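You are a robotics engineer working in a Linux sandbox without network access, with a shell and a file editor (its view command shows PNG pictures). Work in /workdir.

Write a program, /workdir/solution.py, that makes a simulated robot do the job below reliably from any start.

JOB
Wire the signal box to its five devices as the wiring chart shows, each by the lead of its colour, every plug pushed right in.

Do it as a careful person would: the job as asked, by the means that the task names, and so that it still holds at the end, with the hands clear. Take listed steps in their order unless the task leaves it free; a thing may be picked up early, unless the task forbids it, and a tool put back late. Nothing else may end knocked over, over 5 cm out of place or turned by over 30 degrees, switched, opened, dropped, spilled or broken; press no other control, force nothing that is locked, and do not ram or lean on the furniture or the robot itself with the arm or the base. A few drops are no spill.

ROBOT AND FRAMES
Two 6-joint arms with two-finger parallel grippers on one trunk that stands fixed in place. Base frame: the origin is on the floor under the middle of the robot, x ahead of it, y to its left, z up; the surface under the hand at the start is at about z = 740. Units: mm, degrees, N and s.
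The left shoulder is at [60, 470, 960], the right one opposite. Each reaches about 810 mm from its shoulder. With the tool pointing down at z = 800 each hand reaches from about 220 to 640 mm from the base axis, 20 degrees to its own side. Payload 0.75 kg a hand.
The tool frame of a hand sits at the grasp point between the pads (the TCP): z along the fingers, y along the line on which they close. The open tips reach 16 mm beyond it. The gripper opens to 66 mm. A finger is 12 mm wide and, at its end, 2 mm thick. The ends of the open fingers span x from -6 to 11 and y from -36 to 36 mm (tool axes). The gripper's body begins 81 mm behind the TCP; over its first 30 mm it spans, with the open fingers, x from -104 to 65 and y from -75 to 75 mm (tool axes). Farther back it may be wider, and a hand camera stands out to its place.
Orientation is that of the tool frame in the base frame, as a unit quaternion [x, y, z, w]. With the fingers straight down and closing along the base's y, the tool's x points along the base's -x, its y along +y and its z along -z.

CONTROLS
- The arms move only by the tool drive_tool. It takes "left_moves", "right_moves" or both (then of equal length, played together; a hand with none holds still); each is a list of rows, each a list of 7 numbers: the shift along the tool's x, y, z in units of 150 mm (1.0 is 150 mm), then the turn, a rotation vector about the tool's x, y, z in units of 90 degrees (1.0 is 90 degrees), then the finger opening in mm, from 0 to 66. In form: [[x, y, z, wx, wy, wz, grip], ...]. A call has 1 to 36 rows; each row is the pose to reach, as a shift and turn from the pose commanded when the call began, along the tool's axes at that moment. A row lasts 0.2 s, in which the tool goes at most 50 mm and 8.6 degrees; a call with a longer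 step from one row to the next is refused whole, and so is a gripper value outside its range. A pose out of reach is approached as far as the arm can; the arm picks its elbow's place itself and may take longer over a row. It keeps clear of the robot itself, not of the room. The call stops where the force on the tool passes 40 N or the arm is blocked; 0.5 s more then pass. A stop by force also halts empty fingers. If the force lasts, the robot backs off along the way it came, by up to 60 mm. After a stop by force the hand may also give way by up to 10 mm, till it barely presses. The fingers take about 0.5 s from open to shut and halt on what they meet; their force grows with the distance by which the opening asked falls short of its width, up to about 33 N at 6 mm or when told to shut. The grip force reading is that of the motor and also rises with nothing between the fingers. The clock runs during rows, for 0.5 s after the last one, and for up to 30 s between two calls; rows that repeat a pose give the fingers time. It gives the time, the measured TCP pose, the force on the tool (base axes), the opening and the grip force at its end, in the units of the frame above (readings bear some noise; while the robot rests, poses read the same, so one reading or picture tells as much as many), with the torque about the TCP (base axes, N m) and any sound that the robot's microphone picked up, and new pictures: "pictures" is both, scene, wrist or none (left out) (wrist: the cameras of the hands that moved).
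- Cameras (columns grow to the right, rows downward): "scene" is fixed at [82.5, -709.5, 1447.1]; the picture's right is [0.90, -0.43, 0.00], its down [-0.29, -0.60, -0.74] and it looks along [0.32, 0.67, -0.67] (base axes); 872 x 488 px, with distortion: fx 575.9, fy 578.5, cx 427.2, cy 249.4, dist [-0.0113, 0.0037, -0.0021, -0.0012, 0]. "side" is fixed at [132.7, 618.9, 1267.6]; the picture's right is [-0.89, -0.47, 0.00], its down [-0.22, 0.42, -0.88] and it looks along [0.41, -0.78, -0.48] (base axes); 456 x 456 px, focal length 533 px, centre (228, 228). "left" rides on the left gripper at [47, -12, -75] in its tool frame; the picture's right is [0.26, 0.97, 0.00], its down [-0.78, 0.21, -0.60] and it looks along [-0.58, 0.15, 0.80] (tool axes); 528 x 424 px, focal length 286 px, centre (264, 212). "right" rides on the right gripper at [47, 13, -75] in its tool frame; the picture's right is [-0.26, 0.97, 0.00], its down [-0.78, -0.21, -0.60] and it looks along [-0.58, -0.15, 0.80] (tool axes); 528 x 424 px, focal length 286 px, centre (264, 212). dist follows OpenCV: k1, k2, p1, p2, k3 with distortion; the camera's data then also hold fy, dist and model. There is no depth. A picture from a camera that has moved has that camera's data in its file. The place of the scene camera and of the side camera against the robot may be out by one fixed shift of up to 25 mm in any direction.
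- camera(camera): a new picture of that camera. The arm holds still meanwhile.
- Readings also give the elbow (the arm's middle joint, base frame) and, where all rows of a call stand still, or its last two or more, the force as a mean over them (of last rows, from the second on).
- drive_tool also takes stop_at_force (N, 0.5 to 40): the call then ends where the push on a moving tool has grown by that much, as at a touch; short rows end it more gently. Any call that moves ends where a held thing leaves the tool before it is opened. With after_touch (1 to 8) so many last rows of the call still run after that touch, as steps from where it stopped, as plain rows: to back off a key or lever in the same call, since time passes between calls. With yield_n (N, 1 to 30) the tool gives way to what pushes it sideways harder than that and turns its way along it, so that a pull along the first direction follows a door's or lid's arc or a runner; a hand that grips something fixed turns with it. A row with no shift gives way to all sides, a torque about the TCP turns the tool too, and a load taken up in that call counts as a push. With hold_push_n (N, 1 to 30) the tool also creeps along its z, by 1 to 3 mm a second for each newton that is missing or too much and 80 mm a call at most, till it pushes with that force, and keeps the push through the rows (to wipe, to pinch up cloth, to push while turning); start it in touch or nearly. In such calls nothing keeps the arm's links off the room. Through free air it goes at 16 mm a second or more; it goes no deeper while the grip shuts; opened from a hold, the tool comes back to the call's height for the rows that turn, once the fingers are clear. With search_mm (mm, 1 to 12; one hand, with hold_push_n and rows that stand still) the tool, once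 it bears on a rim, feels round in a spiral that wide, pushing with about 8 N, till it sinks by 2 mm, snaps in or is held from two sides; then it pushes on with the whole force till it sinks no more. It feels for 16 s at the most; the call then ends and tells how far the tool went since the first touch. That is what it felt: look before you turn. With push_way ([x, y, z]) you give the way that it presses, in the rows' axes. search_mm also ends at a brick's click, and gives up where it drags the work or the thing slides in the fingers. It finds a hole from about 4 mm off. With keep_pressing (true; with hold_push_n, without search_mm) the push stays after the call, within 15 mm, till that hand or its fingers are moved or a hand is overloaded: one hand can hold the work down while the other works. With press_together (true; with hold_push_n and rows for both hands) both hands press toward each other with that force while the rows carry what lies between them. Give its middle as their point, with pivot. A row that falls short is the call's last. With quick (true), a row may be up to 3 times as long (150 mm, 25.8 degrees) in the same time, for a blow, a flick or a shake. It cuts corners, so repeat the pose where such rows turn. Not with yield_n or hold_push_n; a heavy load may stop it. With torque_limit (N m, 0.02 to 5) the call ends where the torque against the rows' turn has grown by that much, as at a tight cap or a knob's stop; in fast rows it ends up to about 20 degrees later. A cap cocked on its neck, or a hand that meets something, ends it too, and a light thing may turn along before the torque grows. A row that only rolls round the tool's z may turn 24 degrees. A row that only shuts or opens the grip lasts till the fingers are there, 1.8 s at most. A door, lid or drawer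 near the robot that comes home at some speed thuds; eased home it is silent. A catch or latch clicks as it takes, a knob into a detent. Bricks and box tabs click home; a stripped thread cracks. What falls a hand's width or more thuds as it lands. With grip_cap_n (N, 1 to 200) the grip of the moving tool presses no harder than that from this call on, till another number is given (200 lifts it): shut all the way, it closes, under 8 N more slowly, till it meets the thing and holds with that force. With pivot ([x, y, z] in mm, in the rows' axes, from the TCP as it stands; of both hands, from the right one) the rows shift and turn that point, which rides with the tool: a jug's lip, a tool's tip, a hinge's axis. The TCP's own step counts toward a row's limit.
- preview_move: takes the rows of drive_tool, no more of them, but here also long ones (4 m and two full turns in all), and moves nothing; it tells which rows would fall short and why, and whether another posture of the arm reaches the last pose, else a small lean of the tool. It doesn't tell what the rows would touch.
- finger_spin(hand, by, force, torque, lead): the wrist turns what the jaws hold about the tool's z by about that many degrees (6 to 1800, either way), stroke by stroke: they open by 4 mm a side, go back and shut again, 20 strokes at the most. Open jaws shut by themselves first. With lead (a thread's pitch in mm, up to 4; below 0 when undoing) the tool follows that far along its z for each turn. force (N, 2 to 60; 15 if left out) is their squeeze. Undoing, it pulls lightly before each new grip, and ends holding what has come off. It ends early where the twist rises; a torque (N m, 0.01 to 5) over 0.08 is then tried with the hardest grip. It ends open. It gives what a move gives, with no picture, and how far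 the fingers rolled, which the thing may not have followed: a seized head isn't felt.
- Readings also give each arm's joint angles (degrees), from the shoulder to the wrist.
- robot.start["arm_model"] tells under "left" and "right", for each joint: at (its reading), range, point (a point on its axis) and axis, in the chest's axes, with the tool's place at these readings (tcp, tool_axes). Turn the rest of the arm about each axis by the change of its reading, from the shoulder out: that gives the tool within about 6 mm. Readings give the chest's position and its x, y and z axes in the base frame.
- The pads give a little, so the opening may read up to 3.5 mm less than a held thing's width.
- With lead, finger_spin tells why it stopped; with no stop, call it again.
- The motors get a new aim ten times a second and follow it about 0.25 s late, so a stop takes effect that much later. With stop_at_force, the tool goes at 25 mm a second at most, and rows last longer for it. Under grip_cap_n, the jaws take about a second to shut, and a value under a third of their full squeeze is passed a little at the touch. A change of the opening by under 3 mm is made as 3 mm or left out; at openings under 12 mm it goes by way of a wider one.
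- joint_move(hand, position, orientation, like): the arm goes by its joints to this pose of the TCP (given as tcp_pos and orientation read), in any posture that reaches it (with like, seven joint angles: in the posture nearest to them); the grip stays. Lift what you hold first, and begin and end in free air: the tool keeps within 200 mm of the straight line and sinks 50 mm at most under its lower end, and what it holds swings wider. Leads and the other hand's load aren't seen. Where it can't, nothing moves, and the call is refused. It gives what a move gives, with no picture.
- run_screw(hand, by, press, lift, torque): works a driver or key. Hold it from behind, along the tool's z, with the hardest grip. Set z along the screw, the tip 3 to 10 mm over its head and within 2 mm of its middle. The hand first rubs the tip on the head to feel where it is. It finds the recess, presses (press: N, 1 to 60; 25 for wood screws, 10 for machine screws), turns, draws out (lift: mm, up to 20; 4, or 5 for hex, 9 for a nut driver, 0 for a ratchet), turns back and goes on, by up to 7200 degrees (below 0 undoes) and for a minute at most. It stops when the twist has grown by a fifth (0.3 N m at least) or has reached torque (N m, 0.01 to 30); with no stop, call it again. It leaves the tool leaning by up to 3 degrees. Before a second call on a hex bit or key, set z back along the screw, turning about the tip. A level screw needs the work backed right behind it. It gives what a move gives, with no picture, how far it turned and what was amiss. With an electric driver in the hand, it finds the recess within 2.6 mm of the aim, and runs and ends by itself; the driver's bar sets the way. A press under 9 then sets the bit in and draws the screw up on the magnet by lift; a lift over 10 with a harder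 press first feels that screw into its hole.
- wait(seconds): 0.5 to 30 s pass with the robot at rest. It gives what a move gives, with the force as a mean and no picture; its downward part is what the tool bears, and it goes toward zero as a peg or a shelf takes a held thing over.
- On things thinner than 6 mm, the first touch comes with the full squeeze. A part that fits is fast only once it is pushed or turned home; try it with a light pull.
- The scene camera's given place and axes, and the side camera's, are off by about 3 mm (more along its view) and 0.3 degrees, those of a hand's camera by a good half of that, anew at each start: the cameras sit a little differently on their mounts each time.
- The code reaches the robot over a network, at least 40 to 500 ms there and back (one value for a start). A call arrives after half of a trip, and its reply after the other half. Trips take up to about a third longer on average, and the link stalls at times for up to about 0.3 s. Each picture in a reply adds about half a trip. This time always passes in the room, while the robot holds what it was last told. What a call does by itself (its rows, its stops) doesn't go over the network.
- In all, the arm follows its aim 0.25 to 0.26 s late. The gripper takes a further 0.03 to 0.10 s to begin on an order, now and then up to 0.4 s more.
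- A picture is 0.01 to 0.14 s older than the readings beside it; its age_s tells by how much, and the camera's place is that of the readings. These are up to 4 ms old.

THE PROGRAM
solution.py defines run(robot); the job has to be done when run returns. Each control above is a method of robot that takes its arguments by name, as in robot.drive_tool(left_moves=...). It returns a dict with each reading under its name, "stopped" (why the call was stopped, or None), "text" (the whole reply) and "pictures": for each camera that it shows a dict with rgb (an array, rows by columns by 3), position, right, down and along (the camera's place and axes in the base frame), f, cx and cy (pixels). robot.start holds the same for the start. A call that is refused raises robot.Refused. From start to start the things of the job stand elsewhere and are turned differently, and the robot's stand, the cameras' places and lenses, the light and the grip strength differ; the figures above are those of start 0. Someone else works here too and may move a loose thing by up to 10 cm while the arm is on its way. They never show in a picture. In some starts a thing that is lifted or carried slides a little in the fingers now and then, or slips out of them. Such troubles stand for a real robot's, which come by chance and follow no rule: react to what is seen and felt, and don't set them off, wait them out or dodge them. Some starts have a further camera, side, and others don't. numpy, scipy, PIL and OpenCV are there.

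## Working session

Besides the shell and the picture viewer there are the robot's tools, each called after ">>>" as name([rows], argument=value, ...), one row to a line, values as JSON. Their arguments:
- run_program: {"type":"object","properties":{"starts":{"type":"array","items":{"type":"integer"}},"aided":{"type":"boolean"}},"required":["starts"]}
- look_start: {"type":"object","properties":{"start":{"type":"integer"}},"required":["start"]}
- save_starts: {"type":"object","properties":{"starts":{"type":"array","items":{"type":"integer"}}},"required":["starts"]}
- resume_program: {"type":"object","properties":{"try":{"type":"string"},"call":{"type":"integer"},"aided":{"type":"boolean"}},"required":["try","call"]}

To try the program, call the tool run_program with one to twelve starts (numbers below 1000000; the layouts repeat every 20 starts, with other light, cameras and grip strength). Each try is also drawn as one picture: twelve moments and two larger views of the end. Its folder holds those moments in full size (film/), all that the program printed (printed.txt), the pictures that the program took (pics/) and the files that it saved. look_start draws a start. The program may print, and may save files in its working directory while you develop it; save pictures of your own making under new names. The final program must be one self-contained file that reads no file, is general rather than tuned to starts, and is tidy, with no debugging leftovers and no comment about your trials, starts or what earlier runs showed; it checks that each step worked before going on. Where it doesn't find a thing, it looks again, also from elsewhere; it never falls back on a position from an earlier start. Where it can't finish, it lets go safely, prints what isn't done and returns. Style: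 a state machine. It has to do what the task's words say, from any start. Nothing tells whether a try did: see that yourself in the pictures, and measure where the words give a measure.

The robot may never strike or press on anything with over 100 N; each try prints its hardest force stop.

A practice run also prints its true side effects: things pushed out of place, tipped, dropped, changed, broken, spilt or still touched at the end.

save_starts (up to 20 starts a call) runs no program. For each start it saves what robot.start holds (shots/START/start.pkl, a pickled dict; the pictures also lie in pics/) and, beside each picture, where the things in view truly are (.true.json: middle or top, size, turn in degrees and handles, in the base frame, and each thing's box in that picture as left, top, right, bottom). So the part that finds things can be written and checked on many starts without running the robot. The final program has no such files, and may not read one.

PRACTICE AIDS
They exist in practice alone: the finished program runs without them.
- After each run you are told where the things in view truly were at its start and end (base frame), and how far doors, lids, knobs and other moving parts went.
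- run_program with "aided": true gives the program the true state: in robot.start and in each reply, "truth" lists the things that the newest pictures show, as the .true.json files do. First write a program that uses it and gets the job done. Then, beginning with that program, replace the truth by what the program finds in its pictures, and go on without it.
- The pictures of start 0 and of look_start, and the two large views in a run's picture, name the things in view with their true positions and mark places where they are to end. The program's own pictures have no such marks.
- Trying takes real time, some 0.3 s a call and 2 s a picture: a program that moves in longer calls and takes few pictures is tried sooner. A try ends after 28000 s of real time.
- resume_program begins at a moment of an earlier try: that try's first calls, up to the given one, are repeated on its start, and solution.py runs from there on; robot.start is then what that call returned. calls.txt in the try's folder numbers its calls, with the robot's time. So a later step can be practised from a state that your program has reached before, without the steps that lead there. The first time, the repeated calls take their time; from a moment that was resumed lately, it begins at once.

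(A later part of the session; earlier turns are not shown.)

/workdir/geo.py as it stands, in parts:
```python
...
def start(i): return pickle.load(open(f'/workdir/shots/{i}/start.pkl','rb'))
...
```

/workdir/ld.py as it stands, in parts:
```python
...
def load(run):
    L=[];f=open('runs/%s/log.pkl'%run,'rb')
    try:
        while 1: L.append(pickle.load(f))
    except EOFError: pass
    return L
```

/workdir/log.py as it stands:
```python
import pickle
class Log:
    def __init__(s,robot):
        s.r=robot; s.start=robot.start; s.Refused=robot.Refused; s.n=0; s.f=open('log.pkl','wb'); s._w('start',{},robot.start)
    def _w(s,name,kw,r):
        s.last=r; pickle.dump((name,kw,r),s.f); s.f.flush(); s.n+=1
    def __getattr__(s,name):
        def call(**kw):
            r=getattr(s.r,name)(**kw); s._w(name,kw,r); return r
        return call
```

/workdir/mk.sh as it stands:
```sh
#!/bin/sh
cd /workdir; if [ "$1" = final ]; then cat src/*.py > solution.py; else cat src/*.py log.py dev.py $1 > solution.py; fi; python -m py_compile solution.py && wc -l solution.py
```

>>> resume_program(try="045_start1037", call=352, aided=true)

```text
start 1037: the program ran to its end; ended at 609 s after 1 calls; force stops 0; side effects: wr green plug b is still touched; picture: runs/048_start1037/film.png
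truly, at the start (base frame, mm): green lead middle [365.0, 115.0, 745.0]; green plug middle [457.0, 196.0, 748.0], turned -66.0 degrees; green plug middle [496.0, 167.0, 748.0], turned -58.0 degrees; yellow lead middle [280.0, 48.0, 745.0]; yellow plug middle [400.0, 4.0, 748.0], turned -130.0 degrees; yellow plug middle [373.0, -57.0, 748.0], turned -123.0 degrees; blue lead middle [315.0, -215.0, 743.0]; blue plug middle [450.0, -209.0, 748.0], turned -101.0 degrees; blue plug middle [437.0, -273.0, 748.0], turned -101.0 degrees; orange lead middle [362.0, 37.0, 743.0]; orange plug middle [492.0, 2.0, 748.0], turned -124.0 degrees; orange plug middle [458.0, -57.0, 748.0], turned -117.0 degrees; red lead middle [294.0, -377.0, 743.0]; red plug middle [429.0, -377.0, 748.0], turned -104.0 degrees; red plug middle [413.0, -441.0, 748.0], turned -104.0 degrees
truly, at the end (base frame, mm): green lead middle [448.0, 66.0, 766.0]; green plug middle [533.0, 60.0, 782.0], turned -89.0 degrees; green plug middle [533.0, -40.0, 782.0], turned -90.0 degrees; yellow lead middle [436.0, 22.0, 773.0]; yellow plug middle [533.0, 150.0, 782.0], turned 90.0 degrees; yellow plug middle [533.0, -120.0, 782.0], turned -90.0 degrees; blue lead middle [416.0, -188.0, 760.0]; blue plug middle [533.0, -80.0, 782.0], turned -90.0 degrees; blue plug middle [533.0, -290.0, 782.0], turned -90.0 degrees; orange lead middle [411.0, -272.0, 761.0]; orange plug middle [533.0, -200.0, 782.0], turned -90.0 degrees; orange plug middle [533.0, -365.0, 782.0], turned -91.0 degrees; red lead middle [427.0, -300.0, 761.0]; red plug middle [533.0, -160.0, 782.0], turned -90.0 degrees; red plug middle [533.0, -440.0, 782.0], turned -90.0 degrees; wiring chart middle [788.0, -144.0, 908.0], turned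 -93.0 degrees
[516.4, -42.6, 795.8] [-0.017, 0.967, -0.175, 0.184] [-7.2, 7.5, 8.6] 15.0
[{'name': 'green plug', 'centre': [533.0, 60.0, 782.0], 'size': [16.0, 16.0, 45.0], 'yaw': -89.0, 'tilt': 90, 'foot_top_z': [774.0, 790.0]}, {'name': 'green plug', 'centre': [533.0, -40.0, 782.0], 'size': [16.0, 16.0, 45.0], 'yaw': -90.0, 'tilt': 90, 'foot_top_z': [772.0, 792.0]}]
```

>>> resume_program(try="045_start1037", call=354, aided=true)

```text
start 1037: the program ran to its end; ended at 612 s after 1 calls; force stops 0; side effects: none; picture: runs/049_start1037/film.png
truly, at the start (base frame, mm): green lead middle [365.0, 115.0, 745.0]; green plug middle [457.0, 196.0, 748.0], turned -66.0 degrees; green plug middle [496.0, 167.0, 748.0], turned -58.0 degrees; yellow lead middle [280.0, 48.0, 745.0]; yellow plug middle [400.0, 4.0, 748.0], turned -130.0 degrees; yellow plug middle [373.0, -57.0, 748.0], turned -123.0 degrees; blue lead middle [315.0, -215.0, 743.0]; blue plug middle [450.0, -209.0, 748.0], turned -101.0 degrees; blue plug middle [437.0, -273.0, 748.0], turned -101.0 degrees; orange lead middle [362.0, 37.0, 743.0]; orange plug middle [492.0, 2.0, 748.0], turned -124.0 degrees; orange plug middle [458.0, -57.0, 748.0], turned -117.0 degrees; red lead middle [294.0, -377.0, 743.0]; red plug middle [429.0, -377.0, 748.0], turned -104.0 degrees; red plug middle [413.0, -441.0, 748.0], turned -104.0 degrees
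truly, at the end (base frame, mm): green lead middle [448.0, 66.0, 766.0]; green plug middle [533.0, 60.0, 782.0], turned -89.0 degrees; green plug middle [533.0, -40.0, 782.0], turned -90.0 degrees; yellow lead middle [436.0, 22.0, 773.0]; yellow plug middle [533.0, 150.0, 782.0], turned 90.0 degrees; yellow plug middle [533.0, -120.0, 782.0], turned -90.0 degrees; blue lead middle [416.0, -188.0, 760.0]; blue plug middle [533.0, -80.0, 782.0], turned -90.0 degrees; blue plug middle [533.0, -290.0, 782.0], turned -90.0 degrees; orange lead middle [411.0, -272.0, 761.0]; orange plug middle [533.0, -200.0, 782.0], turned -90.0 degrees; orange plug middle [533.0, -365.0, 782.0], turned -91.0 degrees; red lead middle [427.0, -300.0, 761.0]; red plug middle [533.0, -160.0, 782.0], turned -90.0 degrees; red plug middle [533.0, -440.0, 782.0], turned -90.0 degrees; wiring chart middle [788.0, -144.0, 908.0], turned -93.0 degrees
[516.2, -42.2, 794.5] [-0.017, 0.967, -0.173, 0.184] [1.0, -1.5, 2.5] 25.8
[{'name': 'green plug', 'centre': [533.0, 60.0, 782.0], 'size': [16.0, 16.0, 45.0], 'yaw': -89.0, 'tilt': 90, 'foot_top_z': [774.0, 790.0]}, {'name': 'green plug', 'centre': [533.0, -40.0, 782.0], 'size': [16.0, 16.0, 45.0], 'yaw': -90.0, 'tilt': 90, 'foot_top_z': [772.0, 792.0]}]
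```

>>> resume_program(try="045_start1037", call=343, aided=true)

```text
start 1037: the program ran to its end; ended at 598 s after 1 calls; force stops 0; side effects: none; picture: runs/050_start1037/film.png
truly, at the start (base frame, mm): green lead middle [365.0, 115.0, 745.0]; green plug middle [457.0, 196.0, 748.0], turned -66.0 degrees; green plug middle [496.0, 167.0, 748.0], turned -58.0 degrees; yellow lead middle [280.0, 48.0, 745.0]; yellow plug middle [400.0, 4.0, 748.0], turned -130.0 degrees; yellow plug middle [373.0, -57.0, 748.0], turned -123.0 degrees; blue lead middle [315.0, -215.0, 743.0]; blue plug middle [450.0, -209.0, 748.0], turned -101.0 degrees; blue plug middle [437.0, -273.0, 748.0], turned -101.0 degrees; orange lead middle [362.0, 37.0, 743.0]; orange plug middle [492.0, 2.0, 748.0], turned -124.0 degrees; orange plug middle [458.0, -57.0, 748.0], turned -117.0 degrees; red lead middle [294.0, -377.0, 743.0]; red plug middle [429.0, -377.0, 748.0], turned -104.0 degrees; red plug middle [413.0, -441.0, 748.0], turned -104.0 degrees
truly, at the end (base frame, mm): green lead middle [447.0, 67.0, 766.0]; green plug middle [533.0, 60.0, 782.0], turned -89.0 degrees; green plug middle [533.0, -39.0, 782.0], turned -92.0 degrees; yellow lead middle [435.0, 22.0, 773.0]; yellow plug middle [533.0, 150.0, 782.0], turned 90.0 degrees; yellow plug middle [533.0, -120.0, 782.0], turned -90.0 degrees; blue lead middle [416.0, -188.0, 760.0]; blue plug middle [533.0, -80.0, 782.0], turned -90.0 degrees; blue plug middle [533.0, -290.0, 782.0], turned -90.0 degrees; orange lead middle [411.0, -272.0, 761.0]; orange plug middle [533.0, -200.0, 782.0], turned -90.0 degrees; orange plug middle [533.0, -365.0, 782.0], turned -91.0 degrees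; red lead middle [427.0, -300.0, 761.0]; red plug middle [533.0, -160.0, 782.0], turned -90.0 degrees; red plug middle [533.0, -440.0, 782.0], turned -90.0 degrees; wiring chart middle [788.0, -144.0, 908.0], turned -93.0 degrees
[473.8, -15.4, 869.9] [-0.018, 0.966, -0.179, 0.185] [-5.3, 6.5, 1.4] 65.8
[{'name': 'green plug', 'centre': [533.0, 60.0, 782.0], 'size': [16.0, 16.0, 45.0], 'yaw': -89.0, 'tilt': 90, 'foot_top_z': [774.0, 790.0]}, {'name': 'green plug', 'centre': [533.0, -39.0, 782.0], 'size': [16.0, 16.0, 45.0], 'yaw': -92.0, 'tilt': 90, 'foot_top_z': [772.0, 793.0]}]
```

```bash
cd /workdir && cat > solution.py <<'EOF'
def run(robot):
    def show():
        r = robot.camera(camera='side' if 'side' in robot.start.get('pictures', {}) else 'scene')
        print(r.get('time'), [(x['centre'], x['yaw']) for x in r.get('truth') or [] if x['name'] == 'green plug'])
    show()
    for k in range(6):
        robot.wait(seconds=30); show()
EOF
```

```text
(no output)
```

>>> resume_program(try="045_start1037", call=357, aided=true)

```text
start 1037: the program ran to its end; ended at 804 s after 13 calls; force stops 0; side effects: none; picture: runs/051_start1037/film.png
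truly, at the start (base frame, mm): green lead middle [365.0, 115.0, 745.0]; green plug middle [457.0, 196.0, 748.0], turned -66.0 degrees; green plug middle [496.0, 167.0, 748.0], turned -58.0 degrees; yellow lead middle [280.0, 48.0, 745.0]; yellow plug middle [400.0, 4.0, 748.0], turned -130.0 degrees; yellow plug middle [373.0, -57.0, 748.0], turned -123.0 degrees; blue lead middle [315.0, -215.0, 743.0]; blue plug middle [450.0, -209.0, 748.0], turned -101.0 degrees; blue plug middle [437.0, -273.0, 748.0], turned -101.0 degrees; orange lead middle [362.0, 37.0, 743.0]; orange plug middle [492.0, 2.0, 748.0], turned -124.0 degrees; orange plug middle [458.0, -57.0, 748.0], turned -117.0 degrees; red lead middle [294.0, -377.0, 743.0]; red plug middle [429.0, -377.0, 748.0], turned -104.0 degrees; red plug middle [413.0, -441.0, 748.0], turned -104.0 degrees
truly, at the end (base frame, mm): green lead middle [447.0, 68.0, 765.0]; green plug middle [533.0, 60.0, 782.0], turned -89.0 degrees; green plug middle [533.0, -39.0, 782.0], turned -94.0 degrees; yellow lead middle [436.0, 22.0, 772.0]; yellow plug middle [533.0, 150.0, 782.0], turned 90.0 degrees; yellow plug middle [533.0, -120.0, 782.0], turned -90.0 degrees; blue lead middle [416.0, -188.0, 760.0]; blue plug middle [533.0, -80.0, 782.0], turned -90.0 degrees; blue plug middle [533.0, -290.0, 782.0], turned -90.0 degrees; orange lead middle [411.0, -272.0, 761.0]; orange plug middle [533.0, -200.0, 782.0], turned -90.0 degrees; orange plug middle [533.0, -365.0, 782.0], turned -91.0 degrees; red lead middle [427.0, -300.0, 761.0]; red plug middle [533.0, -160.0, 782.0], turned -90.0 degrees; red plug middle [533.0, -440.0, 782.0], turned -90.0 degrees
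None [([533.0, 60.0, 782.0], -89.0), ([533.0, -39.0, 782.0], -94.0)]
None [([533.0, 60.0, 782.0], -89.0), ([533.0, -39.0, 782.0], -94.0)]
None [([533.0, 60.0, 782.0], -89.0), ([533.0, -39.0, 782.0], -94.0)]
None [([533.0, 60.0, 782.0], -89.0), ([533.0, -39.0, 782.0], -94.0)]
None [([533.0, 60.0, 782.0], -89.0), ([533.0, -39.0, 782.0], -94.0)]
None [([533.0, 60.0, 782.0], -89.0), ([533.0, -39.0, 782.0], -94.0)]
None [([533.0, 60.0, 782.0], -89.0), ([533.0, -39.0, 782.0], -94.0)]
```

```bash
cd /workdir && ./mk.sh final && cmp solution.py old/final_ctx10a.py && cmp solution.py runs/045_start1030/solution.py && echo "same as validated"
```

```text
1484 solution.py
same as validated
```

>>> run_program(starts=[1040,1041,1042,1043,1044,1045,1046,1047,1048,1049])

```text
start 1040: the program ran to its end; ended at 1096 s after 648 calls; force stops 0; side effects: none; picture: runs/052_start1040/film.png
truly, at the start (base frame, mm): green lead middle [378.0, 210.0, 743.0]; green plug middle [511.0, 233.0, 748.0], turned -94.0 degrees; green plug middle [506.0, 168.0, 748.0], turned -94.0 degrees; yellow lead middle [345.0, 32.0, 743.0]; yellow plug middle [479.0, 43.0, 748.0], turned -100.0 degrees; yellow plug middle [468.0, -22.0, 748.0], turned -100.0 degrees; blue lead middle [311.0, -230.0, 746.0]; blue plug middle [444.0, -255.0, 748.0], turned -113.0 degrees; blue plug middle [416.0, -314.0, 748.0], turned -113.0 degrees; orange lead middle [316.0, -207.0, 744.0]; orange plug middle [421.0, -122.0, 748.0], turned -65.0 degrees; orange plug middle [449.0, -186.0, 748.0], turned -64.0 degrees; red lead middle [367.0, -372.0, 743.0]; red plug middle [500.0, -392.0, 748.0], turned -113.0 degrees; red plug middle [475.0, -453.0, 748.0], turned -113.0 degrees
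truly, at the end (base frame, mm): green lead middle [406.0, 12.0, 761.0]; green plug middle [533.0, 60.0, 782.0], turned -90.0 degrees; green plug middle [533.0, -40.0, 782.0], turned -91.0 degrees; yellow lead middle [426.0, 12.0, 758.0]; yellow plug middle [533.0, 150.0, 782.0], turned -89.0 degrees; yellow plug middle [533.0, -120.0, 782.0], turned -89.0 degrees; blue lead middle [468.0, -206.0, 778.0]; blue plug middle [533.0, -81.0, 782.0], turned -87.0 degrees; blue plug middle [533.0, -290.0, 782.0], turned -90.0 degrees; orange lead middle [450.0, -247.0, 776.0]; orange plug middle [533.0, -365.0, 782.0], turned -91.0 degrees; orange plug middle [533.0, -200.0, 782.0], turned -90.0 degrees; red lead middle [450.0, -276.0, 773.0]; red plug middle [533.0, -160.0, 782.0], turned -91.0 degrees; red plug middle [533.0, -440.0, 782.0], turned -90.0 degrees

start 1041: the program ran to its end; ended at 947 s after 507 calls; force stops 0; side effects: none; picture: runs/052_start1041/film.png
truly, at the start (base frame, mm): green lead middle [291.0, 161.0, 743.0]; green plug middle [425.0, 168.0, 748.0], turned -101.0 degrees; green plug middle [412.0, 103.0, 748.0], turned -101.0 degrees; yellow lead middle [343.0, 80.0, 743.0]; yellow plug middle [481.0, 72.0, 748.0], turned -115.0 degrees; yellow plug middle [453.0, 13.0, 748.0], turned -115.0 degrees; blue lead middle [354.0, -278.0, 743.0]; blue plug middle [487.0, -263.0, 748.0], turned -97.0 degrees; blue plug middle [479.0, -328.0, 748.0], turned -97.0 degrees; orange lead middle [335.0, -155.0, 743.0]; orange plug middle [433.0, -63.0, 748.0], turned -61.0 degrees; orange plug middle [465.0, -121.0, 748.0], turned -61.0 degrees; red lead middle [322.0, -398.0, 743.0]; red plug middle [454.0, -371.0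, 748.0], turned -93.0 degrees; red plug middle [451.0, -437.0, 748.0], turned -93.0 degrees
truly, at the end (base frame, mm): green lead middle [407.0, 4.0, 759.0]; green plug middle [534.0, 60.0, 782.0], turned -90.0 degrees; green plug middle [533.0, -40.0, 782.0], turned -90.0 degrees; yellow lead middle [425.0, 9.0, 763.0]; yellow plug middle [533.0, 150.0, 782.0], turned -88.0 degrees; yellow plug middle [533.0, -120.0, 782.0], turned -91.0 degrees; blue lead middle [421.0, -209.0, 764.0]; blue plug middle [533.0, -80.0, 782.0], turned -88.0 degrees; blue plug middle [533.0, -290.0, 782.0], turned -90.0 degrees; orange lead middle [414.0, -260.0, 768.0]; orange plug middle [533.0, -200.0, 781.0], turned -90.0 degrees; orange plug middle [533.0, -365.0, 782.0], turned -91.0 degrees; red lead middle [432.0, -278.0, 767.0]; red plug middle [533.0, -160.0, 782.0], turned -89.0 degrees; red plug middle [533.0, -440.0, 782.0], turned -91.0 degrees

start 1042: the program ran to its end; ended at 734 s after 431 calls; force stops 0; side effects: none; picture: runs/052_start1042/film.png
truly, at the start (base frame, mm): green lead middle [290.0, 190.0, 743.0]; green plug middle [422.0, 167.0, 748.0], turned -114.0 degrees; green plug middle [396.0, 107.0, 748.0], turned -114.0 degrees; yellow lead middle [351.0, 26.0, 743.0]; yellow plug middle [476.0, 75.0, 748.0], turned -83.0 degrees; yellow plug middle [484.0, 9.0, 748.0], turned -83.0 degrees; blue lead middle [360.0, -271.0, 744.0]; blue plug middle [490.0, -245.0, 748.0], turned -93.0 degrees; blue plug middle [491.0, -302.0, 748.0], turned -90.0 degrees; orange lead middle [352.0, -210.0, 744.0]; orange plug middle [462.0, -132.0, 748.0], turned -68.0 degrees; orange plug middle [484.0, -192.0, 748.0], turned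 -69.0 degrees; red lead middle [370.0, -457.0, 743.0]; red plug middle [498.0, -417.0, 748.0], turned -87.0 degrees; red plug middle [502.0, -483.0, 748.0], turned -87.0 degrees; wiring chart middle [762.0, -119.0, 908.0], turned -92.0 degrees
truly, at the end (base frame, mm): green lead middle [406.0, 7.0, 761.0]; green plug middle [533.0, 60.0, 782.0], turned -89.0 degrees; green plug middle [533.0, -40.0, 782.0], turned -89.0 degrees; yellow lead middle [425.0, 14.0, 761.0]; yellow plug middle [533.0, 150.0, 782.0], turned -89.0 degrees; yellow plug middle [533.0, -120.0, 782.0], turned -90.0 degrees; blue lead middle [478.0, -244.0, 781.0]; blue plug middle [533.0, -80.0, 782.0], turned -90.0 degrees; blue plug middle [533.0, -290.0, 782.0], turned -90.0 degrees; orange lead middle [412.0, -279.0, 756.0]; orange plug middle [533.0, -200.0, 781.0], turned -90.0 degrees; orange plug middle [534.0, -365.0, 782.0], turned -90.0 degrees; red lead middle [451.0, -320.0, 768.0]; red plug middle [533.0, -160.0, 782.0], turned -89.0 degrees; red plug middle [533.0, -440.0, 782.0], turned -90.0 degrees

start 1043: the program ran to its end; ended at 717 s after 459 calls; force stops 1, the hardest at 40 N; side effects: none; picture: runs/052_start1043/film.png
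truly, at the start (base frame, mm): green lead middle [364.0, 185.0, 743.0]; green plug middle [488.0, 236.0, 748.0], turned -82.0 degrees; green plug middle [498.0, 170.0, 748.0], turned -82.0 degrees; yellow lead middle [324.0, 50.0, 743.0]; yellow plug middle [456.0, 79.0, 748.0], turned -92.0 degrees; yellow plug middle [454.0, 13.0, 748.0], turned -92.0 degrees; blue lead middle [380.0, -265.0, 744.0]; blue plug middle [498.0, -240.0, 748.0], turned -101.0 degrees; blue plug middle [521.0, -303.0, 748.0], turned -96.0 degrees; orange lead middle [327.0, -198.0, 743.0]; orange plug middle [433.0, -113.0, 748.0], turned -64.0 degrees; orange plug middle [456.0, -170.0, 748.0], turned -67.0 degrees; red lead middle [353.0, -456.0, 743.0]; red plug middle [481.0, -416.0, 748.0], turned -87.0 degrees; red plug middle [485.0, -482.0, 748.0], turned -87.0 degrees
truly, at the end (base frame, mm): green lead middle [406.0, 7.0, 761.0]; green plug middle [533.0, 60.0, 782.0], turned -89.0 degrees; green plug middle [533.0, -40.0, 782.0], turned -90.0 degrees; yellow lead middle [425.0, 15.0, 762.0]; yellow plug middle [533.0, 150.0, 782.0], turned -90.0 degrees; yellow plug middle [533.0, -120.0, 782.0], turned -90.0 degrees; blue lead middle [415.0, -195.0, 760.0]; blue plug middle [533.0, -80.0, 782.0], turned -90.0 degrees; blue plug middle [533.0, -290.0, 782.0], turned -90.0 degrees; orange lead middle [434.0, -280.0, 771.0]; orange plug middle [533.0, -200.0, 782.0], turned -89.0 degrees; orange plug middle [534.0, -365.0, 782.0], turned -90.0 degrees; red lead middle [426.0, -300.0, 766.0]; red plug middle [533.0, -160.0, 782.0], turned -90.0 degrees; red plug middle [533.0, -440.0, 782.0], turned -90.0 degrees

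start 1044: the program ran to its end; ended at 726 s after 467 calls; force stops 0; side effects: none; picture: runs/052_start1044/film.png
truly, at the start (base frame, mm): green lead middle [332.0, 95.0, 743.0]; green plug middle [430.0, 192.0, 748.0], turned -58.0 degrees; green plug middle [457.0, 131.0, 748.0], turned -58.0 degrees; yellow lead middle [290.0, -20.0, 743.0]; yellow plug middle [421.0, 18.0, 748.0], turned -83.0 degrees; yellow plug middle [417.0, -24.0, 748.0], turned -82.0 degrees; blue lead middle [284.0, -265.0, 743.0]; blue plug middle [394.0, -186.0, 748.0], turned -68.0 degrees; blue plug middle [418.0, -247.0, 748.0], turned -68.0 degrees; orange lead middle [332.0, -133.0, 743.0]; orange plug middle [455.0, -113.0, 748.0], turned -83.0 degrees; orange plug middle [462.0, -178.0, 748.0], turned -84.0 degrees; red lead middle [359.0, -400.0, 743.0]; red plug middle [483.0, -349.0, 748.0], turned -82.0 degrees; red plug middle [493.0, -414.0, 748.0], turned -82.0 degrees
truly, at the end (base frame, mm): green lead middle [406.0, 13.0, 762.0]; green plug middle [533.0, 60.0, 782.0], turned -89.0 degrees; green plug middle [533.0, -40.0, 782.0], turned -90.0 degrees; yellow lead middle [424.0, 14.0, 763.0]; yellow plug middle [533.0, 150.0, 782.0], turned -89.0 degrees; yellow plug middle [533.0, -120.0, 782.0], turned -89.0 degrees; blue lead middle [416.0, -199.0, 761.0]; blue plug middle [533.0, -80.0, 782.0], turned -90.0 degrees; blue plug middle [534.0, -290.0, 782.0], turned -90.0 degrees; orange lead middle [430.0, -274.0, 769.0]; orange plug middle [533.0, -200.0, 782.0], turned -89.0 degrees; orange plug middle [534.0, -365.0, 782.0], turned -91.0 degrees; red lead middle [433.0, -312.0, 765.0]; red plug middle [533.0, -160.0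, 782.0], turned -89.0 degrees; red plug middle [534.0, -439.0, 782.0], turned -91.0 degrees

start 1045: the program ran to its end; ended at 844 s after 518 calls; force stops 0; side effects: none; picture: runs/052_start1045/film.png
truly, at the start (base frame, mm): green lead middle [276.0, 116.0, 743.0]; green plug middle [409.0, 143.0, 748.0], turned -94.0 degrees; green plug middle [404.0, 77.0, 748.0], turned -95.0 degrees; yellow lead middle [360.0, 78.0, 744.0]; yellow plug middle [490.0, 45.0, 748.0], turned -119.0 degrees; yellow plug middle [459.0, -13.0, 748.0], turned -119.0 degrees; blue lead middle [270.0, -227.0, 743.0]; blue plug middle [396.0, -180.0, 748.0], turned -85.0 degrees; blue plug middle [403.0, -244.0, 748.0], turned -83.0 degrees; orange lead middle [369.0, -161.0, 743.0]; orange plug middle [461.0, -142.0, 748.0], turned -55.0 degrees; orange plug middle [499.0, -197.0, 748.0], turned -56.0 degrees; red lead middle [316.0, -391.0, 743.0]; red plug middle [431.0, -320.0, 748.0], turned -73.0 degrees; red plug middle [451.0, -383.0, 748.0], turned -73.0 degrees
truly, at the end (base frame, mm): green lead middle [406.0, 5.0, 760.0]; green plug middle [533.0, 60.0, 782.0], turned -90.0 degrees; green plug middle [533.0, -39.0, 782.0], turned -92.0 degrees; yellow lead middle [425.0, 16.0, 762.0]; yellow plug middle [533.0, 150.0, 782.0], turned -90.0 degrees; yellow plug middle [534.0, -120.0, 782.0], turned -90.0 degrees; blue lead middle [415.0, -191.0, 760.0]; blue plug middle [534.0, -80.0, 782.0], turned -90.0 degrees; blue plug middle [534.0, -290.0, 782.0], turned -90.0 degrees; orange lead middle [429.0, -241.0, 763.0]; orange plug middle [533.0, -200.0, 782.0], turned -91.0 degrees; orange plug middle [534.0, -365.0, 782.0],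 turned -90.0 degrees; red lead middle [426.0, -299.0, 766.0]; red plug middle [534.0, -160.0, 782.0], turned -90.0 degrees; red plug middle [534.0, -440.0, 782.0], turned -90.0 degrees

start 1046: the program ran to its end; ended at 889 s after 466 calls; force stops 0; side effects: none; picture: runs/052_start1046/film.png
truly, at the start (base frame, mm): green lead middle [345.0, 233.0, 743.0]; green plug middle [476.0, 203.0, 748.0], turned -117.0 degrees; green plug middle [446.0, 144.0, 748.0], turned -117.0 degrees; yellow lead middle [356.0, 77.0, 743.0]; yellow plug middle [490.0, 67.0, 748.0], turned -109.0 degrees; yellow plug middle [469.0, 4.0, 748.0], turned -109.0 degrees; blue lead middle [305.0, -237.0, 743.0]; blue plug middle [438.0, -221.0, 748.0], turned -97.0 degrees; blue plug middle [430.0, -286.0, 748.0], turned -97.0 degrees; orange lead middle [331.0, -24.0, 743.0]; orange plug middle [463.0, -46.0, 748.0], turned -114.0 degrees; orange plug middle [436.0, -107.0, 748.0], turned -114.0 degrees; red lead middle [275.0, -402.0, 743.0]; red plug middle [389.0, -330.0, 748.0], turned -72.0 degrees; red plug middle [410.0, -393.0, 748.0], turned -72.0 degrees
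truly, at the end (base frame, mm): green lead middle [406.0, 8.0, 762.0]; green plug middle [533.0, 60.0, 782.0], turned -90.0 degrees; green plug middle [533.0, -40.0, 782.0], turned -90.0 degrees; yellow lead middle [425.0, 16.0, 761.0]; yellow plug middle [533.0, 150.0, 782.0], turned -90.0 degrees; yellow plug middle [534.0, -120.0, 782.0], turned -90.0 degrees; blue lead middle [415.0, -182.0, 761.0]; blue plug middle [533.0, -80.0, 782.0], turned -90.0 degrees; blue plug middle [533.0, -290.0, 782.0], turned -91.0 degrees; orange lead middle [410.0, -280.0, 760.0]; orange plug middle [534.0, -200.0, 782.0], turned -90.0 degrees; orange plug middle [534.0, -365.0, 782.0], turned -91.0 degrees; red lead middle [425.0, -298.0, 767.0]; red plug middle [534.0, -160.0, 782.0], turned -90.0 degrees; red plug middle [533.0, -440.0, 782.0], turned -91.0 degrees

start 1047: the program ran to its end; ended at 992 s after 586 calls; force stops 0; side effects: none; picture: runs/052_start1047/film.png
truly, at the start (base frame, mm): green lead middle [364.0, 86.0, 743.0]; green plug middle [459.0, 184.0, 748.0], turned -58.0 degrees; green plug middle [491.0, 126.0, 748.0], turned -57.0 degrees; yellow lead middle [323.0, -9.0, 743.0]; yellow plug middle [454.0, 21.0, 748.0], turned -88.0 degrees; yellow plug middle [452.0, -28.0, 748.0], turned -88.0 degrees; blue lead middle [338.0, -248.0, 743.0]; blue plug middle [469.0, -231.0, 748.0], turned -98.0 degrees; blue plug middle [466.0, -297.0, 748.0], turned -96.0 degrees; orange lead middle [315.0, -89.0, 743.0]; orange plug middle [448.0, -72.0, 748.0], turned -97.0 degrees; orange plug middle [440.0, -138.0, 748.0], turned -97.0 degrees; red lead middle [304.0, -369.0, 743.0]; red plug middle [438.0, -361.0, 748.0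], turned -102.0 degrees; red plug middle [425.0, -426.0, 748.0], turned -102.0 degrees
truly, at the end (base frame, mm): green lead middle [406.0, 12.0, 761.0]; green plug middle [533.0, 60.0, 782.0], turned -90.0 degrees; green plug middle [533.0, -40.0, 782.0], turned -90.0 degrees; yellow lead middle [424.0, 15.0, 763.0]; yellow plug middle [534.0, 150.0, 782.0], turned -90.0 degrees; yellow plug middle [533.0, -120.0, 782.0], turned -91.0 degrees; blue lead middle [417.0, -198.0, 760.0]; blue plug middle [533.0, -80.0, 782.0], turned -90.0 degrees; blue plug middle [533.0, -290.0, 782.0], turned -90.0 degrees; orange lead middle [471.0, -287.0, 764.0]; orange plug middle [533.0, -200.0, 782.0], turned -90.0 degrees; orange plug middle [533.0, -364.0, 782.0], turned -92.0 degrees; red lead middle [428.0, -301.0, 760.0]; red plug middle [533.0, -160.0, 782.0], turned -90.0 degrees; red plug middle [533.0, -440.0, 782.0], turned -90.0 degrees

start 1048: the program ran to its end; ended at 1083 s after 621 calls; force stops 1, the hardest at 40 N; side effects: none; picture: runs/052_start1048/film.png
truly, at the start (base frame, mm): green lead middle [273.0, 16.0, 743.0]; green plug middle [393.0, 76.0, 748.0], turned -78.0 degrees; green plug middle [407.0, 11.0, 748.0], turned -78.0 degrees; yellow lead middle [372.0, -32.0, 744.0]; yellow plug middle [475.0, 50.0, 748.0], turned -64.0 degrees; yellow plug middle [504.0, -9.0, 748.0], turned -64.0 degrees; blue lead middle [350.0, -351.0, 743.0]; blue plug middle [433.0, -245.0, 748.0], turned -55.0 degrees; blue plug middle [473.0, -298.0, 748.0], turned -52.0 degrees; orange lead middle [353.0, -162.0, 743.0]; orange plug middle [451.0, -70.0, 748.0], turned -61.0 degrees; orange plug middle [483.0, -128.0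, 748.0], turned -61.0 degrees; red lead middle [275.0, -386.0, 745.0]; red plug middle [396.0, -327.0, 748.0], turned -75.0 degrees; red plug middle [408.0, -388.0, 748.0], turned -78.0 degrees
truly, at the end (base frame, mm): green lead middle [406.0, 4.0, 760.0]; green plug middle [533.0, 60.0, 782.0], turned -90.0 degrees; green plug middle [533.0, -40.0, 782.0], turned -91.0 degrees; yellow lead middle [423.0, 18.0, 763.0]; yellow plug middle [533.0, 150.0, 782.0], turned -90.0 degrees; yellow plug middle [533.0, -120.0, 782.0], turned -91.0 degrees; blue lead middle [414.0, -185.0, 764.0]; blue plug middle [533.0, -80.0, 782.0], turned -90.0 degrees; blue plug middle [533.0, -290.0, 782.0], turned -91.0 degrees; orange lead middle [410.0, -275.0, 761.0]; orange plug middle [533.0, -200.0, 782.0], turned -91.0 degrees; orange plug middle [533.0, -365.0, 782.0], turned -90.0 degrees; red lead middle [426.0, -300.0, 762.0]; red plug middle [533.0, -160.0, 781.0], turned -90.0 degrees; red plug middle [533.0, -440.0, 781.0], turned -91.0 degrees

start 1049: the program ran to its end; ended at 847 s after 482 calls; force stops 0; side effects: none; picture: runs/052_start1049/film.png
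truly, at the start (base frame, mm): green lead middle [344.0, 171.0, 743.0]; green plug middle [478.0, 177.0, 748.0], turned -102.0 degrees; green plug middle [465.0, 112.0, 748.0], turned -102.0 degrees; yellow lead middle [277.0, 34.0, 743.0]; yellow plug middle [410.0, 15.0, 748.0], turned -112.0 degrees; yellow plug middle [385.0, -46.0, 748.0], turned -112.0 degrees; blue lead middle [319.0, -295.0, 743.0]; blue plug middle [408.0, -195.0, 748.0], turned -56.0 degrees; blue plug middle [445.0, -249.0, 748.0], turned -56.0 degrees; orange lead middle [387.0, -71.0, 743.0]; orange plug middle [509.0, -6.0, 748.0], turned -103.0 degrees; orange plug middle [494.0, -70.0, 748.0], turned -103.0 degrees; red lead middle [364.0, -408.0, 743.0]; red plug middle [473.0, -330.0, 748.0], turned -69.0 degrees; red plug middle [497.0, -392.0, 748.0], turned -69.0 degrees
truly, at the end (base frame, mm): green lead middle [406.0, 17.0, 761.0]; green plug middle [533.0, 60.0, 782.0], turned -91.0 degrees; green plug middle [533.0, -40.0, 782.0], turned -90.0 degrees; yellow lead middle [424.0, 15.0, 765.0]; yellow plug middle [533.0, 150.0, 782.0], turned -90.0 degrees; yellow plug middle [533.0, -120.0, 782.0], turned -91.0 degrees; blue lead middle [415.0, -185.0, 759.0]; blue plug middle [533.0, -80.0, 782.0], turned -91.0 degrees; blue plug middle [533.0, -290.0, 782.0], turned -91.0 degrees; orange lead middle [420.0, -310.0, 763.0]; orange plug middle [533.0, -200.0, 782.0], turned -91.0 degrees; orange plug middle [533.0, -365.0, 782.0], turned -90.0 degrees; red lead middle [427.0, -299.0, 762.0]; red plug middle [533.0, -160.0, 782.0], turned -90.0 degrees; red plug middle [533.0, -440.0, 782.0], turned -90.0 degrees
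```

```bash
cd /workdir && cat > revisit.py <<'EOF'
import glob,json,os,sys,cv2,numpy as np
S={'DOOR':150,'CHUCK':60,'1':-40,'2':-80,'3':-120,'4':-160,'5':-200,'AIR':-290,'LAMP':-365,'STOP':-440}
def tcp(d,side):
    A=np.array([d['right'],d['down'],d['along']]).T
    s=1 if side=='left' else -1
    M=np.array([[.26*s,.97,0],[-.78,.21*s,-.60],[-.58,.15*s,.80]]).T
    R=A@np.linalg.inv(M)
    return np.array(d['position'])-R@np.array([47,-12.5*s,-75])
for run in sys.argv[1:]:
  for r in sorted(glob.glob('runs/%s_start*'%run)):
    P=[]
    for f in sorted(glob.glob(r+'/pics/*.json'),key=lambda f:int(os.path.basename(f).split('_')[0])):
        n,side=os.path.basename(f)[:-5].split('_')[:2]
        if side in('left','right') and int(n): P.append((int(n),side,tcp(json.load(open(f)),side)))
    V=[]
    for a,b in zip(P,P[1:]):
        if b[0]-a[0]<=2 and a[1]==b[1] and b[2][2]<815 and b[2][0]>465 and 15<a[2][2]-b[2][2]<45:
            s=min(S,key=lambda s:abs(S[s]-b[2][1])); V.append((s,b[0]))
    rep={s:[n for t,n in V if t==s] for s in S}
    print(r[-4:],len(V),'missing',[s for s in S if not rep[s]],{s:v for s,v in rep.items() if len(v)>1}, 'printed', os.path.getsize(r+'/printed.txt'))
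EOF
python revisit.py 045 052
```

```text
1030 11 missing [] {'1': [402, 418]} printed 0
1031 11 missing [] {'2': [384, 452]} printed 0
1032 11 missing [] {'LAMP': [87, 338]} printed 0
1033 12 missing [] {'DOOR': [33, 498], 'LAMP': [122, 296]} printed 0
1034 11 missing [] {'5': [30, 404]} printed 0
1035 11 missing [] {'1': [310, 441]} printed 0
1036 10 missing [] {} printed 0
1037 10 missing [] {} printed 0
1038 10 missing [] {} printed 0
1039 11 missing [] {'CHUCK': [300, 562]} printed 0
1040 11 missing [] {'1': [218, 266]} printed 0
1041 10 missing [] {} printed 0
1042 10 missing [] {} printed 0
1043 10 missing [] {} printed 0
1044 10 missing [] {} printed 0
1045 11 missing [] {'STOP': [30, 52]} printed 0
1046 10 missing [] {} printed 0
1047 13 missing [] {'4': [31, 50], 'AIR': [82, 134, 420]} printed 0
1048 12 missing [] {'AIR': [65, 118], 'LAMP': [188, 525]} printed 0
1049 11 missing [] {'1': [185, 383]} printed 0
```

```bash
cd /workdir && cat > strips.py <<'EOF'
import glob,os,sys,cv2,numpy as np
rows=[]
for spec in sys.argv[1:]:
    run,a,b=spec.split(':'); a,b=int(a),int(b)
    F=[f for f in sorted(glob.glob('runs/*_start%s/pics/*.png'%run)) if f.split('/')[1][:3] in('045','052')]
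    F=sorted([f for f in F if a<=int(os.path.basename(f).split('_')[0])<=b],key=lambda f:int(os.path.basename(f).split('_')[0]))
    if len(F)>6: F=F[:3]+F[-5:-2]
    T=[]
    for f in F:
        im=cv2.resize(cv2.imread(f),(316,254),interpolation=cv2.INTER_AREA);cv2.putText(im,run+' '+os.path.basename(f)[:-4],(4,246),0,.55,(255,255,255),2);T.append(im)
    while len(T)<6: T.append(0*T[0])
    rows.append(np.hstack(T))
cv2.imwrite('v/z.png',np.vstack(rows))
EOF
python strips.py 1040:218:266 1045:30:52 1047:31:50 1047:82:134 1047:134:420 1048:65:118 1048:188:525 1049:185:383
```

```text
(no output)
```

View /workdir/v/z.png

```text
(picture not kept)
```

```bash
cd /workdir && python strips.py 1030:402:418 1031:384:452 1032:87:338 1033:33:498 1033:122:296 1034:30:404 1035:310:441 1039:300:562
```

```text
(no output)
```

View /workdir/v/z.png

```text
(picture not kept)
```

```bash
cd /workdir && for d in runs/045_start10* runs/052_start10*; do cmp -s solution.py $d/solution.py || echo "differs $d"; done; python -m py_compile solution.py && echo "compiles, identical to all 20 tries"; grep -n "^import\|^from" solution.py; tail -4 solution.py
```

```text
compiles, identical to all 20 tries
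6:import re
7:from collections import Counter
8:from functools import lru_cache
10:import cv2
11:import numpy as np
12:from scipy.optimize import linear_sum_assignment, minimize


def run(robot):
    Job(robot).run()
```

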